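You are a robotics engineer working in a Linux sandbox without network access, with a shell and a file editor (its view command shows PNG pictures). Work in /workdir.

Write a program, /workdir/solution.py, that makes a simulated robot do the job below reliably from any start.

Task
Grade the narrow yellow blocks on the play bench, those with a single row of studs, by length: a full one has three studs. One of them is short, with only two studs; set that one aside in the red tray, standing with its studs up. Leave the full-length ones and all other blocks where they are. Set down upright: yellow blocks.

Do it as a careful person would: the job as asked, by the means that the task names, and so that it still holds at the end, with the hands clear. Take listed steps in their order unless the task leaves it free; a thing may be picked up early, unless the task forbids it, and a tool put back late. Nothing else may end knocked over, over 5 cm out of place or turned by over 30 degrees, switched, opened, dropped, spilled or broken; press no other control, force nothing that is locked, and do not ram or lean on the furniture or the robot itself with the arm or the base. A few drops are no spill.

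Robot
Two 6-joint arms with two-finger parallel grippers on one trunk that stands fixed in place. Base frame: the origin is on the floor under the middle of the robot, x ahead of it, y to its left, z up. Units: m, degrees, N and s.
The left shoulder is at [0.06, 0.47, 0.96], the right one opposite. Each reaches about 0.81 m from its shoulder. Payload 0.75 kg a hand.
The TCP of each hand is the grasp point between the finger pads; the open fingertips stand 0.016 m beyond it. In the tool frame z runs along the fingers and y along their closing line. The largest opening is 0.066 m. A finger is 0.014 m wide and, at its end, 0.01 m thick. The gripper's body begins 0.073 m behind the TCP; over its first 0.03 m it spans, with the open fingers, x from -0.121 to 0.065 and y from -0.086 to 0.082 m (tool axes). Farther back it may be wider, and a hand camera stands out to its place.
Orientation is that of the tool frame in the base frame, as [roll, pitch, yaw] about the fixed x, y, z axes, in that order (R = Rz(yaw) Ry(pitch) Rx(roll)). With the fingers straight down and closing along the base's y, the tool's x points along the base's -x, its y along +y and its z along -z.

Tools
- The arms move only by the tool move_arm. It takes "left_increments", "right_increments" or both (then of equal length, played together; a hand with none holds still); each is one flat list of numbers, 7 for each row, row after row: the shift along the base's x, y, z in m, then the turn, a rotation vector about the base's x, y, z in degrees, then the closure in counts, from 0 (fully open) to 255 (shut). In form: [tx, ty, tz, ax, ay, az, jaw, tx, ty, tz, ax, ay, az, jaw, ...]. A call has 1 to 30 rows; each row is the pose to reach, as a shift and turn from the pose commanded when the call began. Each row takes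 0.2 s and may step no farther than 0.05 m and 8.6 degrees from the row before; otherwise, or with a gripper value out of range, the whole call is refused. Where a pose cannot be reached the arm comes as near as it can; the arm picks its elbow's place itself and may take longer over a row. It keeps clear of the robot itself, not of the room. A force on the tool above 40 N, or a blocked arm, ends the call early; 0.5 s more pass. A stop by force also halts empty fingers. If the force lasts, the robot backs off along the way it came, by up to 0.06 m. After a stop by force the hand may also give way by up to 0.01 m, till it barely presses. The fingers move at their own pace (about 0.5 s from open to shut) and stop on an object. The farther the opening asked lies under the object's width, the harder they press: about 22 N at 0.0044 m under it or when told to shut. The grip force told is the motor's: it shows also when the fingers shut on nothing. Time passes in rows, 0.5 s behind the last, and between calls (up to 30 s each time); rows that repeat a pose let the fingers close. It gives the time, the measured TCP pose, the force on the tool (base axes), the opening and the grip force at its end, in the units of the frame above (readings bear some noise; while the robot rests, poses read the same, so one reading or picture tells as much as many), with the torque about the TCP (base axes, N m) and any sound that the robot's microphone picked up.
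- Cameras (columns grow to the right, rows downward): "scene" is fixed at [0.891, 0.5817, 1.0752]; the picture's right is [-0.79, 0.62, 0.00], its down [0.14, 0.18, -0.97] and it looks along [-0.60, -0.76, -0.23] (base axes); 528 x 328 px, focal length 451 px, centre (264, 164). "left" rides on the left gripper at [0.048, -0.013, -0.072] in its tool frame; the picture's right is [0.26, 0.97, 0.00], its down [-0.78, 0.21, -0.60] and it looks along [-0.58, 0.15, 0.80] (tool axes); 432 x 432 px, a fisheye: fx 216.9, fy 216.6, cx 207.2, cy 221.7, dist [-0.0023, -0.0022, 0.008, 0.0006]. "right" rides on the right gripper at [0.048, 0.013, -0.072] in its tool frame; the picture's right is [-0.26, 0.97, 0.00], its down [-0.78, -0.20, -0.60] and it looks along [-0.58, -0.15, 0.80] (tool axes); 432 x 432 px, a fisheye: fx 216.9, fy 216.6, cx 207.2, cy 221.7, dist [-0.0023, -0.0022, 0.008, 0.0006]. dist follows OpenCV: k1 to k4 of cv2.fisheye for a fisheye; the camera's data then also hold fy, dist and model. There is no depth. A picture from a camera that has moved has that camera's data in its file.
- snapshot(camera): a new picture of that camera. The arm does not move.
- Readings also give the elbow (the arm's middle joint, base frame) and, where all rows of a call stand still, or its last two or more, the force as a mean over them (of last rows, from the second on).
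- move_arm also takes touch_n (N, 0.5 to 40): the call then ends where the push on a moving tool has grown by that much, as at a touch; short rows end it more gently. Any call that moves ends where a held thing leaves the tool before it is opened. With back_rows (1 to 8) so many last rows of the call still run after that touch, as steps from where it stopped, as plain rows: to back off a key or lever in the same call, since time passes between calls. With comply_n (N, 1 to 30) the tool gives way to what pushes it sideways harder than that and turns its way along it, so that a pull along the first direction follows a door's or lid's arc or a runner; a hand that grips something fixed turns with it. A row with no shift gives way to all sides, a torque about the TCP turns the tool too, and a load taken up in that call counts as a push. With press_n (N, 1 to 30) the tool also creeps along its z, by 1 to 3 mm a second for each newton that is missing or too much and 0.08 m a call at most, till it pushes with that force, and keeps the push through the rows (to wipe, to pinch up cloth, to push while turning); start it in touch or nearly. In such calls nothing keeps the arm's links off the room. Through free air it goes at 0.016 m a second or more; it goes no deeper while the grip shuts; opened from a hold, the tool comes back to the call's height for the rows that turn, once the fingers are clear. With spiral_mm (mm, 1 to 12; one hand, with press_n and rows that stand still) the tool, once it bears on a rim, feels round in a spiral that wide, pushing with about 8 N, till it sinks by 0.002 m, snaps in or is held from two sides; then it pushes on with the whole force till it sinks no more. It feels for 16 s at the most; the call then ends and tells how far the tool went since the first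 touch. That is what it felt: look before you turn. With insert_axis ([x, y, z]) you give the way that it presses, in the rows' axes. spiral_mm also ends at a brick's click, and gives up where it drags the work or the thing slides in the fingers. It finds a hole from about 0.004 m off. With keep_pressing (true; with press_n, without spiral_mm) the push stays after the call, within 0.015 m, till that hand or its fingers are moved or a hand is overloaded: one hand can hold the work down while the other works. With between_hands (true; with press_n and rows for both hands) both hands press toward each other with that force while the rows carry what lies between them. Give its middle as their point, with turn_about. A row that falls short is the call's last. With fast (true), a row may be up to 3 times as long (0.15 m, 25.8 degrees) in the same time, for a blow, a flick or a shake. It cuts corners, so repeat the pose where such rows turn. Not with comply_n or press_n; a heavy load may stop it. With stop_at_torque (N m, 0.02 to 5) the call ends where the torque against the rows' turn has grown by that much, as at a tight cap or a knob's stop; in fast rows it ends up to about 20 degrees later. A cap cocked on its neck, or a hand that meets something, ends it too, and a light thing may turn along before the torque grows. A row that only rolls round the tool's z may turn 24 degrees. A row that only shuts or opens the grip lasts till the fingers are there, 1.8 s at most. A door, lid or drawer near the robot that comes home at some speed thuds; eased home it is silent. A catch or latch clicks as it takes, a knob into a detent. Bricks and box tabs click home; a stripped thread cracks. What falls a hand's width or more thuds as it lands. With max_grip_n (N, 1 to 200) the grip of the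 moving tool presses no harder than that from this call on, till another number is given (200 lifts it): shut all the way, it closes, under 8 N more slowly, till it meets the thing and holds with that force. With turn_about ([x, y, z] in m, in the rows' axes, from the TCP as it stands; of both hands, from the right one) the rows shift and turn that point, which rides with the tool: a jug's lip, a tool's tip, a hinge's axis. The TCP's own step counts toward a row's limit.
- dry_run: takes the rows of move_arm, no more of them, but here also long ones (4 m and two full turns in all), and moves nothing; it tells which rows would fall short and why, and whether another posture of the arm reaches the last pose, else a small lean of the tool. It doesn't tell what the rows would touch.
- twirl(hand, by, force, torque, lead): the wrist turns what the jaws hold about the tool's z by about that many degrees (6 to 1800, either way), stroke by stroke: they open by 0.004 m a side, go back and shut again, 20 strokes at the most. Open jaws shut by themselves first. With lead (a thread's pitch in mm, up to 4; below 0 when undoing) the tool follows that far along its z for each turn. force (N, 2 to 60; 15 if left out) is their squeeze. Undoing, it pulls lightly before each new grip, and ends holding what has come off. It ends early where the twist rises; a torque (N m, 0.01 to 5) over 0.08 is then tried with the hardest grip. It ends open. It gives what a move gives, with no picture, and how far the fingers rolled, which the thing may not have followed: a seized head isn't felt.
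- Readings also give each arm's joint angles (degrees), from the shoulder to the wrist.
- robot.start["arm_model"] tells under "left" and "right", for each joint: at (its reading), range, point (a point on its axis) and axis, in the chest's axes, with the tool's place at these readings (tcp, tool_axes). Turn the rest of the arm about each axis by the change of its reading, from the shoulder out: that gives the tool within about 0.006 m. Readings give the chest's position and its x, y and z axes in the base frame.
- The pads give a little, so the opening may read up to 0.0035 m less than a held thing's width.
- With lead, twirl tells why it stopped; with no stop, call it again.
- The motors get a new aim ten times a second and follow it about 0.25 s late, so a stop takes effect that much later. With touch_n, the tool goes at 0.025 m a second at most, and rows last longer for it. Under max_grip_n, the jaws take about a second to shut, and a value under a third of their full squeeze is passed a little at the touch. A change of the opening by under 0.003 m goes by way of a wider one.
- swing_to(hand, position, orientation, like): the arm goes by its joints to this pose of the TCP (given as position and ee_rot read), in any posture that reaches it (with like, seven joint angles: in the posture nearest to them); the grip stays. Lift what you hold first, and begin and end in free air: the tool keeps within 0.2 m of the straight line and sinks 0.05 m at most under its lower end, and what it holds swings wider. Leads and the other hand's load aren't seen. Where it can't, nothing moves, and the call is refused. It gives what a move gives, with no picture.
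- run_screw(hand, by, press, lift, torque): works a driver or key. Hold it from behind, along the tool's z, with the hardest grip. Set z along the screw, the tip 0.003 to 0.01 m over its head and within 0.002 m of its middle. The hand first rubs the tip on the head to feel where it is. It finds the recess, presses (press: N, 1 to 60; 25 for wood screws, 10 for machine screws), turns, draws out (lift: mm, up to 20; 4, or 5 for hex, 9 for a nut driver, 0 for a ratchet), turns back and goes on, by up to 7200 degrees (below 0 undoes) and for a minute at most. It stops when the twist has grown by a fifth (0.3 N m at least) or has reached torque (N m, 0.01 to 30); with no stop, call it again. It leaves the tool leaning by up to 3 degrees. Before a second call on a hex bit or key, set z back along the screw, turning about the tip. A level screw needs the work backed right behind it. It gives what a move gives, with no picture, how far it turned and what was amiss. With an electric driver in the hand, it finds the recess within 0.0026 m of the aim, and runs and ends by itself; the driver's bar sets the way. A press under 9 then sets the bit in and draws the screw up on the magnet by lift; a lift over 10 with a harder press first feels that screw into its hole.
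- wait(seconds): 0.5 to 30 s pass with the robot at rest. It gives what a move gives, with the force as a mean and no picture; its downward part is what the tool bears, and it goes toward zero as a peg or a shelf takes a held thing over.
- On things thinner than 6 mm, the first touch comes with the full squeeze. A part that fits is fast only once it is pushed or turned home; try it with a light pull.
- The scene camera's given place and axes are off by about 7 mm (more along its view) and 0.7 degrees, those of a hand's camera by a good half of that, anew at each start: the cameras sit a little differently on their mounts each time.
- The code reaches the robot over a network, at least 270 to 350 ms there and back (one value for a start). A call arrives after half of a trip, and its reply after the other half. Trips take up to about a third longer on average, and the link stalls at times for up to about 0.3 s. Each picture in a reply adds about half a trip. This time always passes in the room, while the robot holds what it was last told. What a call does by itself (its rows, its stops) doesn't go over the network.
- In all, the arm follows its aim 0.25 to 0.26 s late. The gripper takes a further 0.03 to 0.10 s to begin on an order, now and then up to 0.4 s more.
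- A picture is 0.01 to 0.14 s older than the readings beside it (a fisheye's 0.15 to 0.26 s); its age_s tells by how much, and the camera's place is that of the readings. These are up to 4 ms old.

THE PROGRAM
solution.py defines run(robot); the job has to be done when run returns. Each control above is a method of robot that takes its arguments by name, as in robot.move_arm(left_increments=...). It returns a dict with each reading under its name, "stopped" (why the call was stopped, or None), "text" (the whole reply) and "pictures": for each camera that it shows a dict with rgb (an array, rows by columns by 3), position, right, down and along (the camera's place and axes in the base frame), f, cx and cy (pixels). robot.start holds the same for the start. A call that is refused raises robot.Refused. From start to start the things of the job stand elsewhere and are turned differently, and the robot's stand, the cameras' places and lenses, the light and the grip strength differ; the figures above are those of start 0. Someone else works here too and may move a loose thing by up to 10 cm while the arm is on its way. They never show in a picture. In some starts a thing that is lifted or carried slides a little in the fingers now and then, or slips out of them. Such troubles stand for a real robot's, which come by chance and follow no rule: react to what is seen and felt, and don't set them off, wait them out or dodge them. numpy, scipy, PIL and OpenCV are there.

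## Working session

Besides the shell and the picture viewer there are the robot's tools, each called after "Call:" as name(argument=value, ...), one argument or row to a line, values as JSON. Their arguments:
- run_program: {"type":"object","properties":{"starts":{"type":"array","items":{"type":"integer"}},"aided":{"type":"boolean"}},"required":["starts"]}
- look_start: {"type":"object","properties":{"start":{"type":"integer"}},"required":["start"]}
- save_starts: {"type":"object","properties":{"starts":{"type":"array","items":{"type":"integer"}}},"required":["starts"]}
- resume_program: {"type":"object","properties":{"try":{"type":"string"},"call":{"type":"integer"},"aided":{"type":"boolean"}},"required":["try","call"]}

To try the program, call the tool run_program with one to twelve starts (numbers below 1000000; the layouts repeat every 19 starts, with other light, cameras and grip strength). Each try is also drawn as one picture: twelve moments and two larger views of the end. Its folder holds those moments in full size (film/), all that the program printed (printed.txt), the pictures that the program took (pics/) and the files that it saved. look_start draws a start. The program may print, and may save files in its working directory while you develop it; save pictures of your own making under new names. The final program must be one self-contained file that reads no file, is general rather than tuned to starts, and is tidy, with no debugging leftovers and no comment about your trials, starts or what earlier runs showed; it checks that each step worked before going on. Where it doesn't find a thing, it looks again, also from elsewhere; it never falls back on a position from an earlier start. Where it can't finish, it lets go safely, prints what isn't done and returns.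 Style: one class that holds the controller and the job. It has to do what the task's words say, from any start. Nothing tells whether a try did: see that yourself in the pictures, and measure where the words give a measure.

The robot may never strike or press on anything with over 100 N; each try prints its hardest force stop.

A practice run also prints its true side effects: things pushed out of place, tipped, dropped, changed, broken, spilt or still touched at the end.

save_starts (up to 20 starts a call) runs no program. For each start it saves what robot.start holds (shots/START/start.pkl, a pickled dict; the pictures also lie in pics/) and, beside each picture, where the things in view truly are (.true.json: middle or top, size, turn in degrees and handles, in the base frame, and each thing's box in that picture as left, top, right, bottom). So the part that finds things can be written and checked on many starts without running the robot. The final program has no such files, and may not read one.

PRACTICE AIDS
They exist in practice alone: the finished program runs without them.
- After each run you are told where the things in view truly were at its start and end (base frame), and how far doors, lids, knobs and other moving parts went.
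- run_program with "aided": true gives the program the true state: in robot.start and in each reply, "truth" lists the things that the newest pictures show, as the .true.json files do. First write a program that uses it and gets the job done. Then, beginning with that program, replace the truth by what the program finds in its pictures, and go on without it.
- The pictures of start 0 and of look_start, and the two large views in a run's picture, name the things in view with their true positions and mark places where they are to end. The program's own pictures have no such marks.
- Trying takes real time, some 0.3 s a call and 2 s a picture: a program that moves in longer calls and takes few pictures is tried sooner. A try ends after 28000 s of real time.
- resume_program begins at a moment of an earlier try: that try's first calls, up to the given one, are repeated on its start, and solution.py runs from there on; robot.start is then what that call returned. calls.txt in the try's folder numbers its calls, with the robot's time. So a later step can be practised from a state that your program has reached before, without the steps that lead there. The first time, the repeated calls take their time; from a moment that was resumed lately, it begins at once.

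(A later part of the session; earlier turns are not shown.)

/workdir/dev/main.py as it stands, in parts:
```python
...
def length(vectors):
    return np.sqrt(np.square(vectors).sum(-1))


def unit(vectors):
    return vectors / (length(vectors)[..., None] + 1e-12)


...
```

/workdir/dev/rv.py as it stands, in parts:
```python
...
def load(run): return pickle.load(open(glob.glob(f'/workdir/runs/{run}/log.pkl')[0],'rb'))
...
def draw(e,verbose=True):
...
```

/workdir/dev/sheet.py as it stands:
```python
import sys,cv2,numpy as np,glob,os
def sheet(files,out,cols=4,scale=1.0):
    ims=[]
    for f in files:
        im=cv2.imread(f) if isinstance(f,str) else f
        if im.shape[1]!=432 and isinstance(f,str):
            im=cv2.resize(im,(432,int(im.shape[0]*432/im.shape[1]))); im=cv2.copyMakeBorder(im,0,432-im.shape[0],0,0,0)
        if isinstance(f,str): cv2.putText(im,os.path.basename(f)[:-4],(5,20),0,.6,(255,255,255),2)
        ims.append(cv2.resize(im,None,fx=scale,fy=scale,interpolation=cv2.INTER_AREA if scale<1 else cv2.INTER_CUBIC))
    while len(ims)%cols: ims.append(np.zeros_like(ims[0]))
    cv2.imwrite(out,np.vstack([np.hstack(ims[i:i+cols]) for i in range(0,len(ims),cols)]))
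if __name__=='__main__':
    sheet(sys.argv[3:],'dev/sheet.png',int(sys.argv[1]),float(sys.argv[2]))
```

```bash
cd /workdir; f(){ grep -v '^study\|add_hint\|   #' runs/$1/trace.txt | cut -c1-140 | sed -n "$2"; echo; }; f 006_start0 '22,58p'; f 006_start2 '1,30p'; ls runs/006_start3; tail -3 runs/006_start3/printed.txt; f 006_start3 '20,50p'
```

```text
choose_stand hand=right rest=upright needs=None cost=6.6 [480 29 783] tilt 24 roll -1 yaw 75 gap 33 
spot_tray none 
spot_held_block [1 -3 1] swing -1.9 cost 131 ov 0.91 seen 0.96 
choose_stand hand=right rest=upright needs=None cost=7.4 [479 30 784] tilt 24 roll -2 yaw 74 gap 34 
lower == True 
spot_tray upright [563 134 761] yaw 167 cost 34 ov 0.97 seen 0.74 size 100 lean[0.0 -0.3] ERR[1 -4] 2 tilt 0 
spot_block upright [480 27 755] yaw 76 cost 9 ov 0.93 seen 1.00 size 54 lean[0.5 0.5] ERR[4 -1] 1 tilt 0 (1.6s)
search == True (2.3s)
choose_grasp hand=left needs=block cost=4.0[0 0 27] [480 27 782] tilt 11 roll 5 yaw -103 gap 14 (2.2s)
spot_tray upright [564 133 766] yaw 164 cost 47 ov 0.99 seen 0.50 size 170 lean[-0.1 1.0] ERR[2 -5] -1 tilt 0 
spot_block upright [485 31 746] yaw 70 cost 115 ov 0.88 seen 1.00 size 60 lean[10.5 -3.4] ERR[9 3] -5 tilt 0 
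choose_grasp hand=left needs=block cost=3.4[0 0 27] [485 31 773] tilt 17 roll 4 yaw -109 gap 15 (1.6s)
spot_tray upright [564 134 764] yaw 163 cost 34 ov 0.99 seen 0.35 size 182 lean[0.2 1.0] ERR[2 -4] -2 tilt 0 
spot_block none (3.8s)
spot_tray upright [560 132 767] yaw 164 cost 10 ov 0.99 seen 0.96 size 150 lean[0.2 1.4] ERR[-2 -6] -1 tilt 0 
spot_block upright [476 27 758] yaw 72 cost 22 ov 0.95 seen 1.00 size 60 lean[1.5 0.5] ERR[0 -1] -3 tilt 0 
search == True (2.1s)
choose_grasp hand=left needs=block cost=4.8[0 0 27] [476 27 785] tilt -16 roll -1 yaw 73 gap 10 (2.0s)
spot_tray upright [559 126 762] yaw 162 cost 9 ov 0.99 seen 0.59 size 128 lean[-0.9 0.4] ERR[-3 -12] -3 tilt 0 
spot_block upright [475 25 760] yaw 73 cost 32 ov 0.93 seen 1.00 size 59 lean[1.1 -1.0] ERR[-1 -3] -2 tilt 0 
choose_grasp hand=left needs=block cost=4.7[0 0 27] [475 25 787] tilt 10 roll 4 yaw -106 gap 15 (2.0s)
spot_tray upright [563 132 764] yaw 164 cost 38 ov 0.99 seen 0.50 size 157 lean[-0.4 0.5] ERR[1 -6] -1 tilt 0 
spot_block upright [485 34 748] yaw 71 cost 113 ov 0.86 seen 1.00 size 53 lean[8.9 -3.5] ERR[9 6] -4 tilt 0 (1.9s)
choose_grasp hand=left needs=block cost=5.7[0 0 27] [485 34 775] tilt 10 roll 5 yaw -109 gap 11 (2.6s)
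spot_tray upright [564 133 764] yaw 164 cost 35 ov 0.99 seen 0.45 size 185 lean[0.3 0.6] ERR[2 -5] -1 tilt 0 
spot_block upright [486 16 736] yaw 66 cost 173 ov 0.89 seen 1.00 size 74 lean[12.6 -11.6] ERR[10 -12] -9 tilt 0 (2.1s)
choose_grasp hand=left needs=block cost=8.1[0 0 27] [486 16 763] tilt 17 roll 7 yaw -112 gap 11 (2.6s)
spot_tray none 
spot_block none (6.0s)
spot_tray upright [560 131 765] yaw 164 cost 13 ov 0.99 seen 0.70 size 146 lean[-0.2 0.2] ERR[-2 -7] -1 tilt 0 
spot_block upright [478 26 758] yaw 72 cost 25 ov 0.95 seen 1.00 size 63 lean[1.5 0.1] ERR[2 -2] -3 tilt 0 
search == True (2.1s)
choose_grasp hand=left needs=block cost=4.8[0 0 27] [478 26 785] tilt 23 roll 0 yaw -108 gap 10 (1.6s)
spot_tray upright [563 135 763] yaw 164 cost 18 ov 1.00 seen 0.47 size 173 lean[-0.1 0.0] ERR[1 -3] -1 tilt 0 
spot_block none (4.9s)
spot_tray upright [560 131 765] yaw 164 cost 12 ov 0.99 seen 0.78 size 146 lean[-0.3 0.3] ERR[-2 -7] -1 tilt 0 
spot_block upright [478 28 757] yaw 72 cost 22 ov 0.95 seen 1.00 size 60 lean[2.7 -0.7] ERR[2 -0] -3 tilt 0 

spot_tray upright [428 84 764] yaw 10 cost 20 ov 0.98 seen 0.94 size 105 lean[0.3 0.0] ERR[-5 21] 0 tilt 0 
spot_tray none 
spot_block none 
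spot_tray upright [425 65 771] yaw 8 cost 11 ov 0.99 seen 0.91 size 103 lean[1.8 -2.4] ERR[-8 2] -2 tilt 0 
spot_block none 
spot_tray none 
spot_block upright [578 -261 753] yaw 78 cost 27 ov 0.96 seen 0.98 size 55 lean[-2.2 -0.2] ERR[5 -1] -0 tilt 0 
search == True 
choose_grasp hand=right needs=block cost=1.2[0 0 27] [578 -261 780] tilt 15 roll 0 yaw 78 gap 22 (2.7s)
spot_tray none 
spot_block none 
spot_tray none 
spot_block none (1.6s)
spot_tray none 
spot_block none (2.1s)
spot_tray upright [427 69 764] yaw 8 cost 12 ov 1.00 seen 0.71 size 183 lean[0.1 1.3] ERR[-6 6] -2 tilt 0 
spot_block none 
spot_tray none 
spot_block none (4.0s)
spot_tray none 
spot_block none 
spot_tray upright [439 70 761] yaw 10 cost 53 ov 0.98 seen 0.33 size 73 lean[-0.7 -0.1] ERR[-266 30] -79 tilt 0 
spot_block none (1.9s)
spot_tray upright [429 74 764] yaw 8 cost 319 ov 0.95 seen 0.50 size 151 lean[-0.5 0.8] ERR[-4 11] -2 tilt 0 
spot_block none (1.6s)
spot_tray none 
spot_block none (6.5s)
spot_tray none 
spot_block none 
spot_tray none 

calls.txt
film
film.png
log.pkl
pics
printed.txt
solution.py
trace.txt
Not done: the short yellow block does not stand in the red tray; no safe way to take the block on was found.
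spot_block upright [424 -87 753] yaw 72 cost 16 ov 0.97 seen 1.00 size 81 lean[-0.4 -0.6] ERR[2 2] -0 tilt 0 
choose_grasp hand=right needs=block cost=4.4[0 0 27] [424 -87 780] tilt 0 roll -0 yaw 72 gap 15 (1.8s)
pick_up == True (13.5s)
spot_tray none 
spot_held_block [-2 0 4] swing 1.1 cost 55 ov 0.97 seen 0.89 
choose_stand hand=right rest=upright needs=None cost=3.4 [420 -12 783] tilt 1 roll -0 yaw 90 gap 31 (1.5s)
spot_tray none 
spot_held_block [-0 0 -0] swing 0.3 cost 74 ov 0.96 seen 0.91 
choose_stand hand=right rest=upright needs=None cost=3.4 [420 -12 783] tilt 1 roll -0 yaw 90 gap 42 (1.7s)
spot_tray none 
spot_held_block [0 -0 0] swing -0.3 cost 82 ov 0.96 seen 0.94 
choose_stand hand=right rest=upright needs=None cost=3.4 [420 -12 784] tilt 1 roll -0 yaw 90 gap 42 (1.5s)
lower == True 
spot_tray upright [487 197 747] yaw 42 cost 23 ov 0.98 seen 0.70 size 78 lean[-1.2 0.2] ERR[11 -2] -1 tilt 0 
spot_block upright [417 -14 753] yaw 90 cost 21 ov 0.96 seen 1.00 size 58 lean[-0.5 2.1] ERR[-1 1] -1 tilt 0 (1.7s)
search == True (2.7s)
choose_grasp hand=left needs=block cost=0.4[0 0 27] [417 -14 780] tilt 7 roll -0 yaw -90 gap 37 (3.0s)
spot_tray none 
spot_block none (8.0s)
spot_tray upright [489 192 747] yaw 43 cost 33 ov 0.99 seen 0.40 size 101 lean[-1.0 0.5] ERR[13 -7] -0 tilt 0 
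spot_block upright [428 -19 743] yaw 90 cost 29 ov 0.89 seen 1.00 size 54 lean[0.8 0.8] ERR[10 -4] -1 tilt 0 (2.0s)
search == True (2.8s)
choose_grasp hand=left needs=block cost=0.5[0 0 27] [428 -19 770] tilt 15 roll 0 yaw -90 gap 20 (3.2s)
spot_tray none 
spot_block none (5.0s)
spot_tray upright [488 191 748] yaw 43 cost 46 ov 0.99 seen 0.44 size 105 lean[-1.4 0.7] ERR[12 -8] -0 tilt 0 
spot_block none (5.5s)
spot_tray none 
spot_block none (4.3s)
spot_tray upright [481 194 755] yaw 43 cost 12 ov 0.99 seen 0.97 size 175 lean[-1.2 0.2] ERR[5 -5] 0 tilt 0 
spot_block none (3.7s)
```

```bash
cd /workdir; export OMP_NUM_THREADS=1; g(){ grep -A1 'spot_block none' runs/$1/trace.txt | grep study | awk '{printf "%s%s ",$2,substr($3,1,1)}' | cut -c1-150; echo; }; for r in 0 2 3 1 4 5; do g 006_start$r; done; ls -la runs/006_start3/log.pkl; ls -ld --time-style=full-iso runs/006_*/trace.txt
```

```text
#0r #0l #38l #54l #60l #66l #73l #81l #90l #108r #114l #120l #124l #128l #132l #137l #141l #145l #149l #153l #157l #163l #167l #171l #175l #179l #183l

#0r #0l #5r #7r #9r #13l #16r #19l #22r #26l #30r #33l #36r #38r #40r #42r #44r #46r #48r #50r #52r #55l #58r #60r #63l #66r #70l #73r #77r #79r #81r 

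#0r #0l #41l #45l #47l #50r #53l #56r #59l #63r #67l #71r #74l #77r #79r #83l #86r #89l #92r #95l #97l #104l #106l #110r #113l #116r #119l #123r #127l

#0r #0l #6l 

#0r #0l 

#0r #0l 

-rw-r--r-- 1 agent agent 1009059158 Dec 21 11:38 runs/006_start3/log.pkl
-rw-r--r-- 1 agent agent 125631 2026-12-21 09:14:32.002550984 +0000 runs/006_start0/trace.txt
-rw-r--r-- 1 agent agent  30724 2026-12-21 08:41:19.658653248 +0000 runs/006_start1/trace.txt
-rw-r--r-- 1 agent agent  36111 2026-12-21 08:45:02.380567690 +0000 runs/006_start2/trace.txt
-rw-r--r-- 1 agent agent 403488 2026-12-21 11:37:30.055620965 +0000 runs/006_start3/trace.txt
-rw-r--r-- 1 agent agent  10645 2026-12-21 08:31:30.996108746 +0000 runs/006_start4/trace.txt
-rw-r--r-- 1 agent agent  13097 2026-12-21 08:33:14.185937280 +0000 runs/006_start5/trace.txt
```

```bash
cd /workdir; export OMP_NUM_THREADS=1; python3 - <<'E'
import pickle,os,glob
for r,n in (('3',70),('0',70),('2',50),('1',70)):
    f=f'runs/006_start{r}/log.pkl'; L=pickle.load(open(f,'rb'))[:n]; pickle.dump(L,open(f,'wb')); del L
E
python3 dev/rv.py 006_start0:38,54 006_start2:5,7 006_start3:41,45,47 006_start1:6; df -h /workdir | tail -1
```

```text
  38 tray upright cost 17 ov 0.99 seen 0.35 size 182 [0.565 0.134 0.765] [-3.9 -0.1  0.8]
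  38 short upside down cost 247 ov 0.79 seen 0.98 size 73 [0.471 0.004 0.743] [-0.8 -1.   1.9]
  38 full upright cost 204 ov 0.62 seen 1.00 size 30 [ 0.569 -0.346  0.765] [-18.1   0.4   0.7]
  38 square upright cost 14 ov 0.77 seen 0.70 size 15 [ 0.855 -0.394  0.762] [-19.4  -1.4   1.8]
  54 short upside down cost 212 ov 0.81 seen 0.99 size 89 [0.471 0.009 0.743] [-1.7  3.6  2.9]
  54 short upright cost 204 ov 0.76 seen 0.67 size 34 [ 0.798 -0.209  0.756] [36.1  3.5 -2.9]
  54 short upside down cost 191 ov 0.57 seen 0.99 size 27 [ 0.559 -0.295  0.768] [-18.4  -1.2   5.7]
  7 full upright cost 20 ov 0.90 seen 0.78 size 50 [ 0.509 -0.445  0.75 ] [ 0.3 -1.6 -0.4]
  7 short on its side cost 60 ov 0.89 seen 0.96 size 29 [ 0.803 -0.544  0.758] [-10.6   0.5  -4.8]
/dev/vda        252G  3.5G   78G   5% /Traceback (most recent call last):
  File "<stdin>", line 3, in <module>
EOFError: Ran out of input
Traceback (most recent call last):
  File "/workdir/dev/rv.py", line 31, in <module>
    run,ns=a.split(':'); L=load(run)
                           ~~~~^^^^^
  File "/workdir/dev/rv.py", line 5, in load
    def load(run): return pickle.load(open(glob.glob(f'/workdir/runs/{run}/log.pkl')[0],'rb'))
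                          ~~~~~~~~~~~^^^^^^^^^^^^^^^^^^^^^^^^^^^^^^^^^^^^^^^^^^^^^^^^^^^^^^^^^
EOFError: Ran out of input
```

View /workdir/dev/sheet.png

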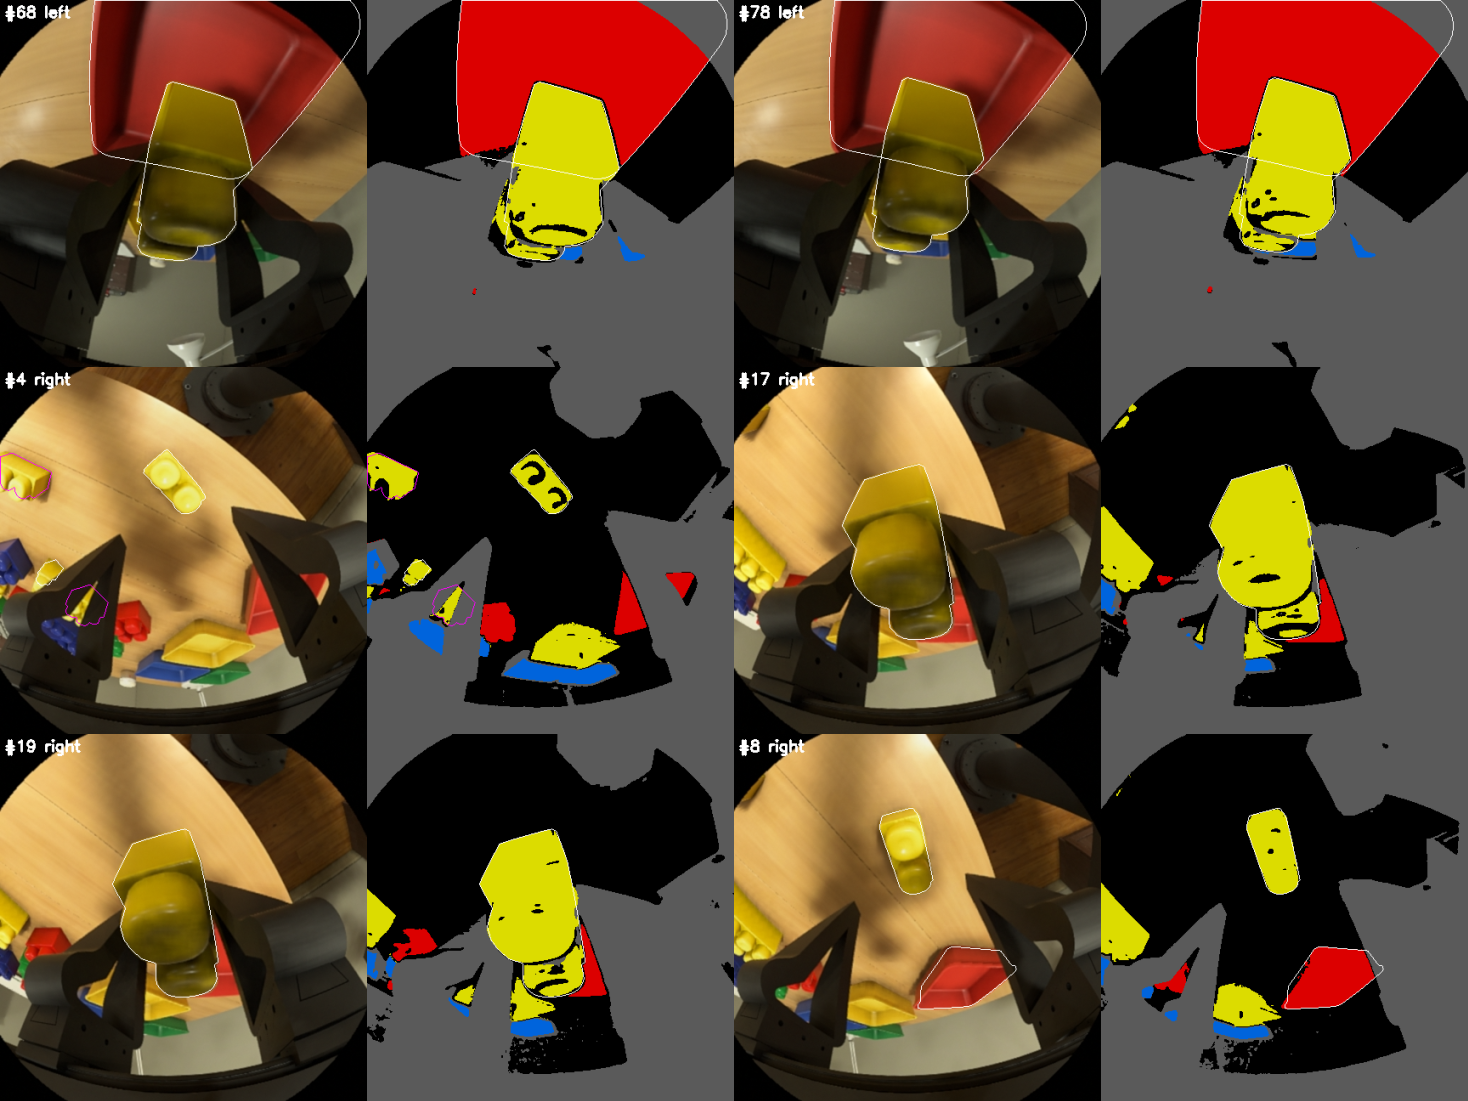

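```bash
cd /workdir; export OMP_NUM_THREADS=1; rm runs/006_start3/log.pkl; python3 - <<'E'
import pickle,os,glob
for r,n in (('0',70),('2',50),('1',70)):
    f=f'runs/006_start{r}/log.pkl'; L=pickle.load(open(f,'rb'))[:n]; pickle.dump(L,open(f,'wb')); del L
E
ls runs/006_start3/pics/*.png | sed -n '12,22p' | xargs -n1 basename | tr '\n' ' '; cat runs/006_start3/pics/$(ls runs/006_start3/pics | grep left.json | sed -n 2p) | head -c 900; echo
python3 - <<'E'
import sys,glob; sys.path.insert(0,'dev')
from rv import *
ims=[]
for run,ns in (('006_start0',(38,54)),('006_start2',(5,7)),('006_start1',(6,))):
    L=load(run)
    for n in ns: ims+=draw([e for e in L if e[0]==n][0],False)
fs=sorted(glob.glob('runs/006_start3/pics/*left.png'),key=lambda f:int(f.split('/')[-1].split('_')[0]))
sheet(ims+fs[1:7],'dev/sheet.png',4,.85)
E
```

```text
050_right.png 056_left.png 059_left.png 062_left.png 065_left.png 069_right.png 073_left.png 077_right.png 081_left.png 086_right.png 091_left.png {"position": [0.4083, 0.0574, 0.9282], "right": [0.9673, 0.2469, -0.0571], "down": [0.2145, -0.6777, 0.7034], "along": [0.135, -0.6927, -0.7085], "f": 216.9, "cx": 207.2, "cy": 221.7, "fy": 216.6, "dist": [-0.0023, -0.0022, 0.008, 0.0006], "model": "fisheye", "age_s": 0.241}
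```

View /workdir/dev/sheet.png

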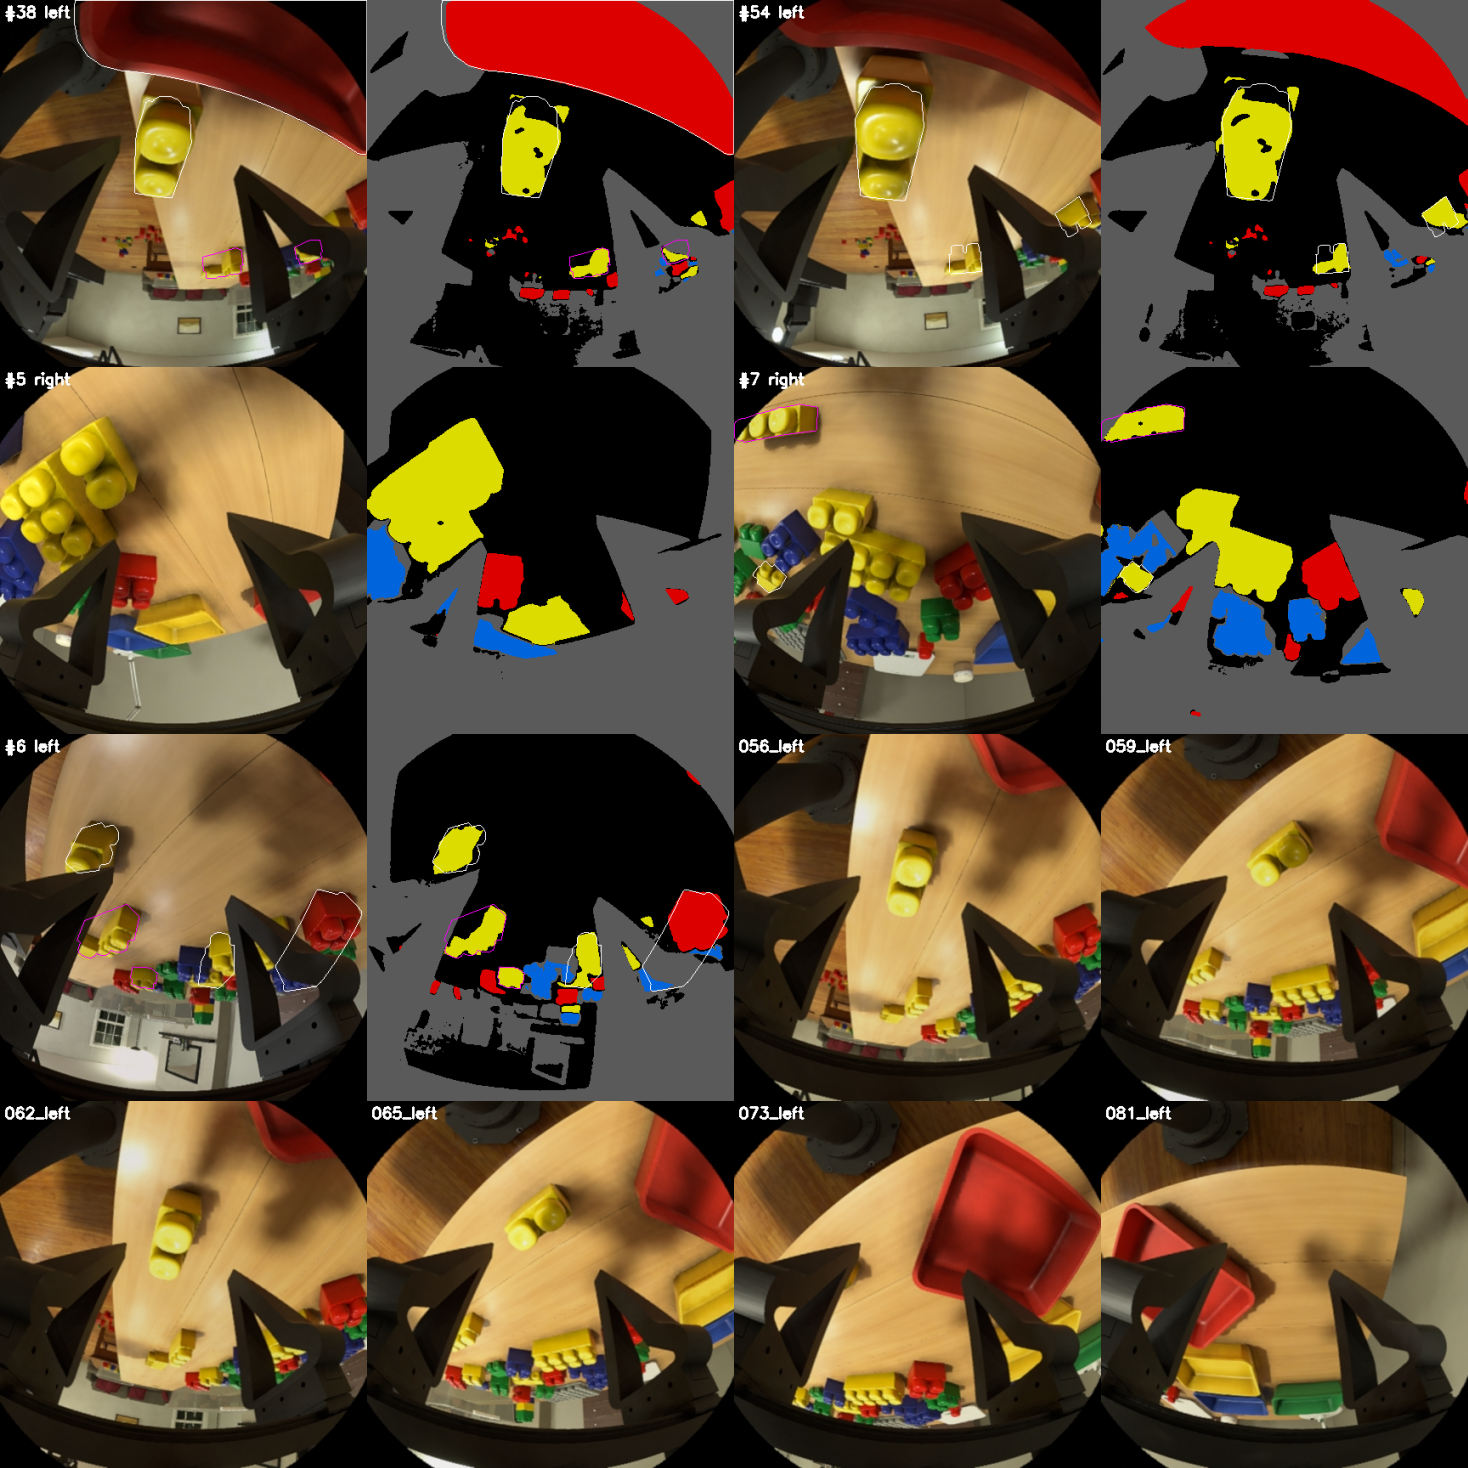

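```bash
cd /workdir; export OMP_NUM_THREADS=1; cat > dev/col2.py <<'E'
import sys,glob,json; sys.path.insert(0,'dev')
from rv import *
def pic(f):
    d=json.load(open(f[:-4]+'.json')); d['rgb']=cv2.imread(f)[...,::-1]; return d
if __name__=='__main__':
  items=[]
  L=load('006_start0'); items+=[([e for e in L if e[0]==54][0][2],(230,140))]
  L=load('006_start2'); items+=[([e for e in L if e[0]==5][0][2],(110,130))]
  c=[e for e in L if e[0] in (33,36,38,40,42,44,46,48,50,52)]
  L=load('006_start1'); items+=[([e for e in L if e[0]==6][0][2],(110,135))]
  items+=[(pic('runs/006_start3/pics/056_left.png'),(210,160))]
  items+=[(pic('runs/005_start3/pics/006_right.png' if 0 else sorted(glob.glob('runs/005_start3/pics/*right.png'))[1]),(210,135))]
  L=load('005_start0'); items+=[([e for e in L if e[0]==68][0][2],(230,210))]
  cols=[]
  for p,(x,y) in items:
    im=cv2.GaussianBlur(p['rgb'].astype(np.float32),(0,0),.6); r,g,b=np.moveaxis(im,2,0)
    u=(r-g)/(r+8); v=(g-b)/(g+8); lev=v-np.abs(u)
    w=(u>.1)&(u<.4)&(v>.15)&(lev<.4)&(r>60); print('wood u %.2f v %.2f'%(np.median(u[w]),np.median(v[w])),np.median(im[w],0))
    cr=lambda a:cv2.resize(a[y-100:y+100,x-100:x+100],(240,240))
    cm=lambda a,lo,hi:cv2.applyColorMap(np.clip((a-lo)/(hi-lo)*255,0,255).astype(np.uint8),cv2.COLORMAP_TURBO)
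    cols.append(np.vstack([cr(p['rgb'][...,::-1]),cr(cm(u,0,.6)),cr(cm(v,.2,1)),cr(cm(lev,0,.8))]))
  bar=cv2.applyColorMap(np.tile(np.linspace(0,255,1440).astype(np.uint8),(16,1)),cv2.COLORMAP_TURBO)
  cv2.imwrite('dev/sheet.png',np.vstack([np.hstack(cols),bar]))
E
python3 dev/col2.py
```

```text
wood u 0.21 v 0.41 [176.11871 136.74089  78.45314]
wood u 0.20 v 0.41 [201.12846 158.07547  90.64056]
wood u 0.21 v 0.36 [155.28589  121.831696  75.77832 ]
wood u 0.23 v 0.44 [183.68178  139.34216   74.717766]
wood u 0.23 v 0.45 [187.81815 142.95241  75.16745]
wood u 0.19 v 0.40 [169.17136  126.729126  75.137955]
```

View /workdir/dev/sheet.png

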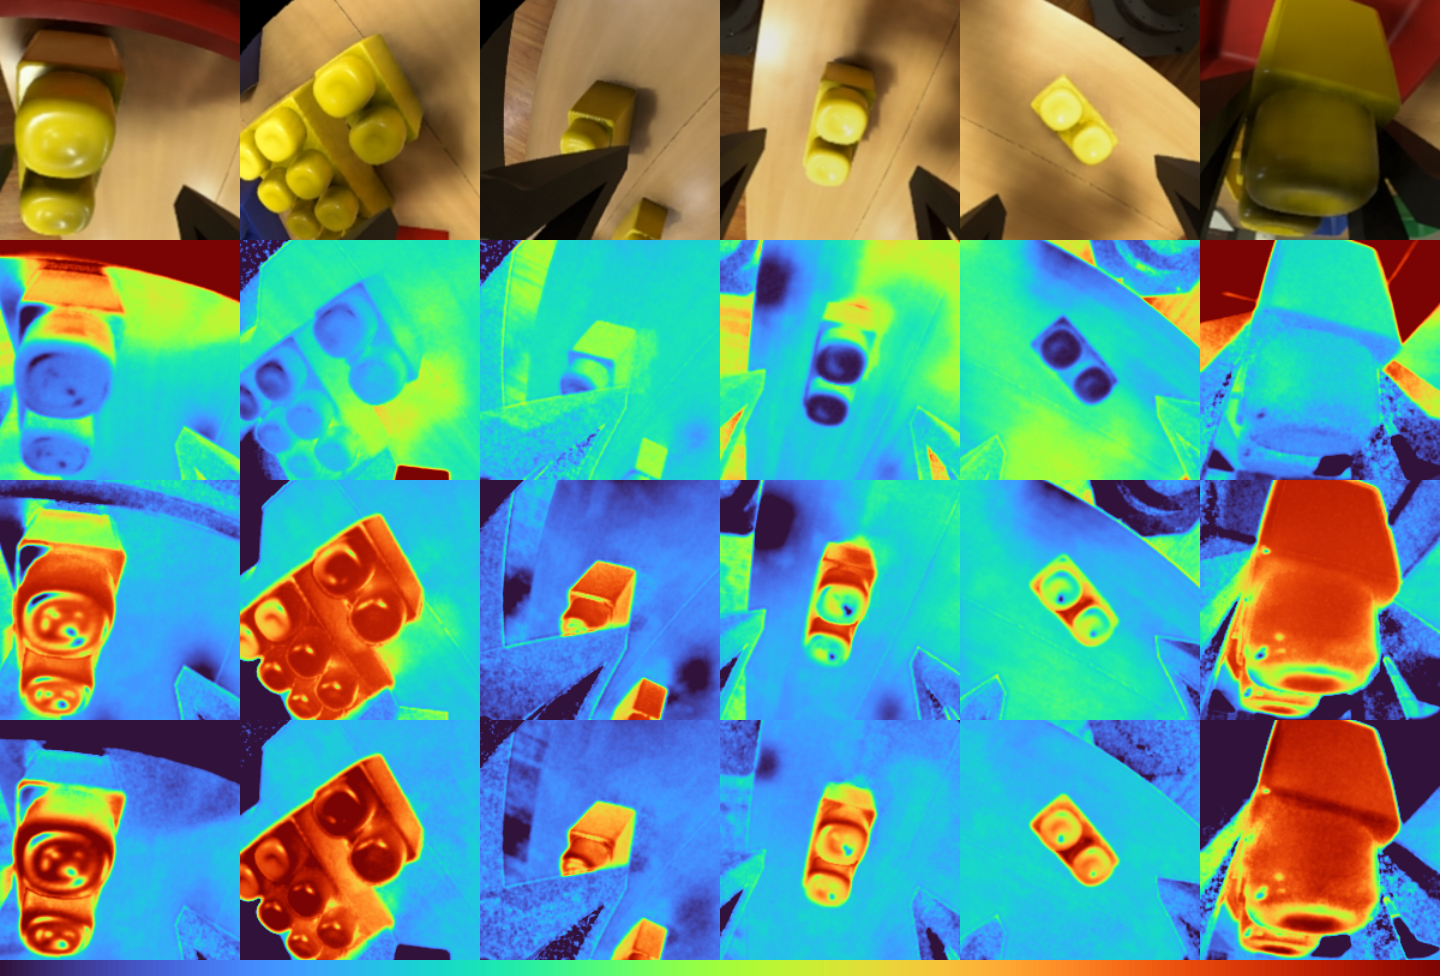

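```bash
cd /workdir; export OMP_NUM_THREADS=1; cat > dev/col3.py <<'E'
import sys,glob,json; sys.path.insert(0,'dev')
from col2 import *
c=np.array([.615,-.346,.79]); it=[]
for f in glob.glob('runs/006_start2/pics/*t.png'):
    p=pic(f); d=c-p['position']; l=unit(d)@np.column_stack([p[k] for k in ('right','down','along')])
    px=unit(l[:2])*np.arccos(l[2])*p['f']+[p['cx'],p['cy']]
    if length(d)<.3 and px[1]<230 and 60<px[0]<370: it.append((abs(d[0]),d,f,px.astype(int),p))
it.sort(key=lambda x:x[0]); cols=[]
for _,d,f,(x,y),p in it[:6]:
    print(f,d.round(3))
    im=cv2.GaussianBlur(p['rgb'].astype(np.float32),(0,0),.6); r,g,b=np.moveaxis(im,2,0)
    u=(r-g)/(r+8); v=(g-b)/(g+8); lev=v-np.abs(u)
    cr=lambda a:cv2.resize(cv2.copyMakeBorder(a,80,80,80,80,0)[y:y+160,x:x+160],(240,240))
    cm=lambda a,lo,hi:cv2.applyColorMap(np.clip((a-lo)/(hi-lo)*255,0,255).astype(np.uint8),cv2.COLORMAP_TURBO)
    cols.append(np.vstack([cr(p['rgb'][...,::-1]),cr(cm(lev,0,.8)),cr(cm(g,0,255))]))
cv2.imwrite('dev/sheet.png',np.hstack(cols))
E
python3 dev/col3.py
```

```text
runs/006_start2/pics/170_right.png [-0.009  0.008 -0.164]
runs/006_start2/pics/183_right.png [-0.011 -0.081 -0.209]
runs/006_start2/pics/176_right.png [ 0.014  0.034 -0.194]
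runs/006_start2/pics/233_right.png [-0.015  0.03  -0.175]
runs/006_start2/pics/167_right.png [-0.02   0.022 -0.193]
runs/006_start2/pics/164_right.png [ 0.021  0.052 -0.179]
```

View /workdir/dev/sheet.png

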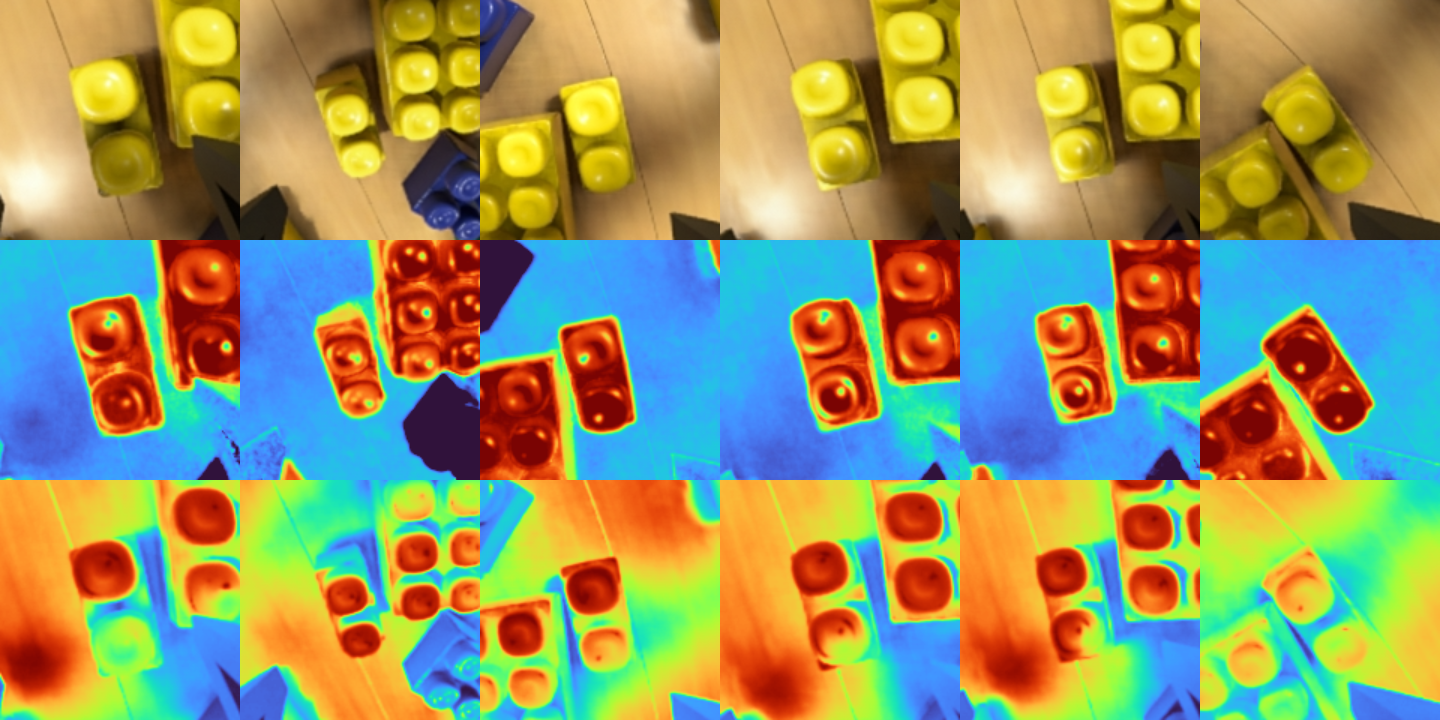

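Call:
save_starts(
  starts=[100,101,102,103,104,105,106,107,108,109,110,111,112,113,114,115,116,117,118],
)

```text
shots/100: start.pkl, pics/000_scene.true.json, pics/000_right.true.json, pics/000_left.true.json
shots/101: start.pkl, pics/000_scene.true.json, pics/000_right.true.json, pics/000_left.true.json
shots/102: start.pkl, pics/000_scene.true.json, pics/000_right.true.json, pics/000_left.true.json
shots/103: start.pkl, pics/000_scene.true.json, pics/000_right.true.json, pics/000_left.true.json
shots/104: start.pkl, pics/000_scene.true.json, pics/000_right.true.json, pics/000_left.true.json
shots/105: start.pkl, pics/000_scene.true.json, pics/000_right.true.json, pics/000_left.true.json
shots/106: start.pkl, pics/000_scene.true.json, pics/000_right.true.json, pics/000_left.true.json
shots/107: start.pkl, pics/000_scene.true.json, pics/000_right.true.json, pics/000_left.true.json
shots/108: start.pkl, pics/000_scene.true.json, pics/000_right.true.json, pics/000_left.true.json
shots/109: start.pkl, pics/000_scene.true.json, pics/000_right.true.json, pics/000_left.true.json
shots/110: start.pkl, pics/000_scene.true.json, pics/000_right.true.json, pics/000_left.true.json
shots/111: start.pkl, pics/000_scene.true.json, pics/000_right.true.json, pics/000_left.true.json
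shots/112: start.pkl, pics/000_scene.true.json, pics/000_right.true.json, pics/000_left.true.json
shots/113: start.pkl, pics/000_scene.true.json, pics/000_right.true.json, pics/000_left.true.json
shots/114: start.pkl, pics/000_scene.true.json, pics/000_right.true.json, pics/000_left.true.json
shots/115: start.pkl, pics/000_scene.true.json, pics/000_right.true.json, pics/000_left.true.json
shots/116: start.pkl, pics/000_scene.true.json, pics/000_right.true.json, pics/000_left.true.json
shots/117: start.pkl, pics/000_scene.true.json, pics/000_right.true.json, pics/000_left.true.json
shots/118: start.pkl, pics/000_scene.true.json, pics/000_right.true.json, pics/000_left.true.json
```

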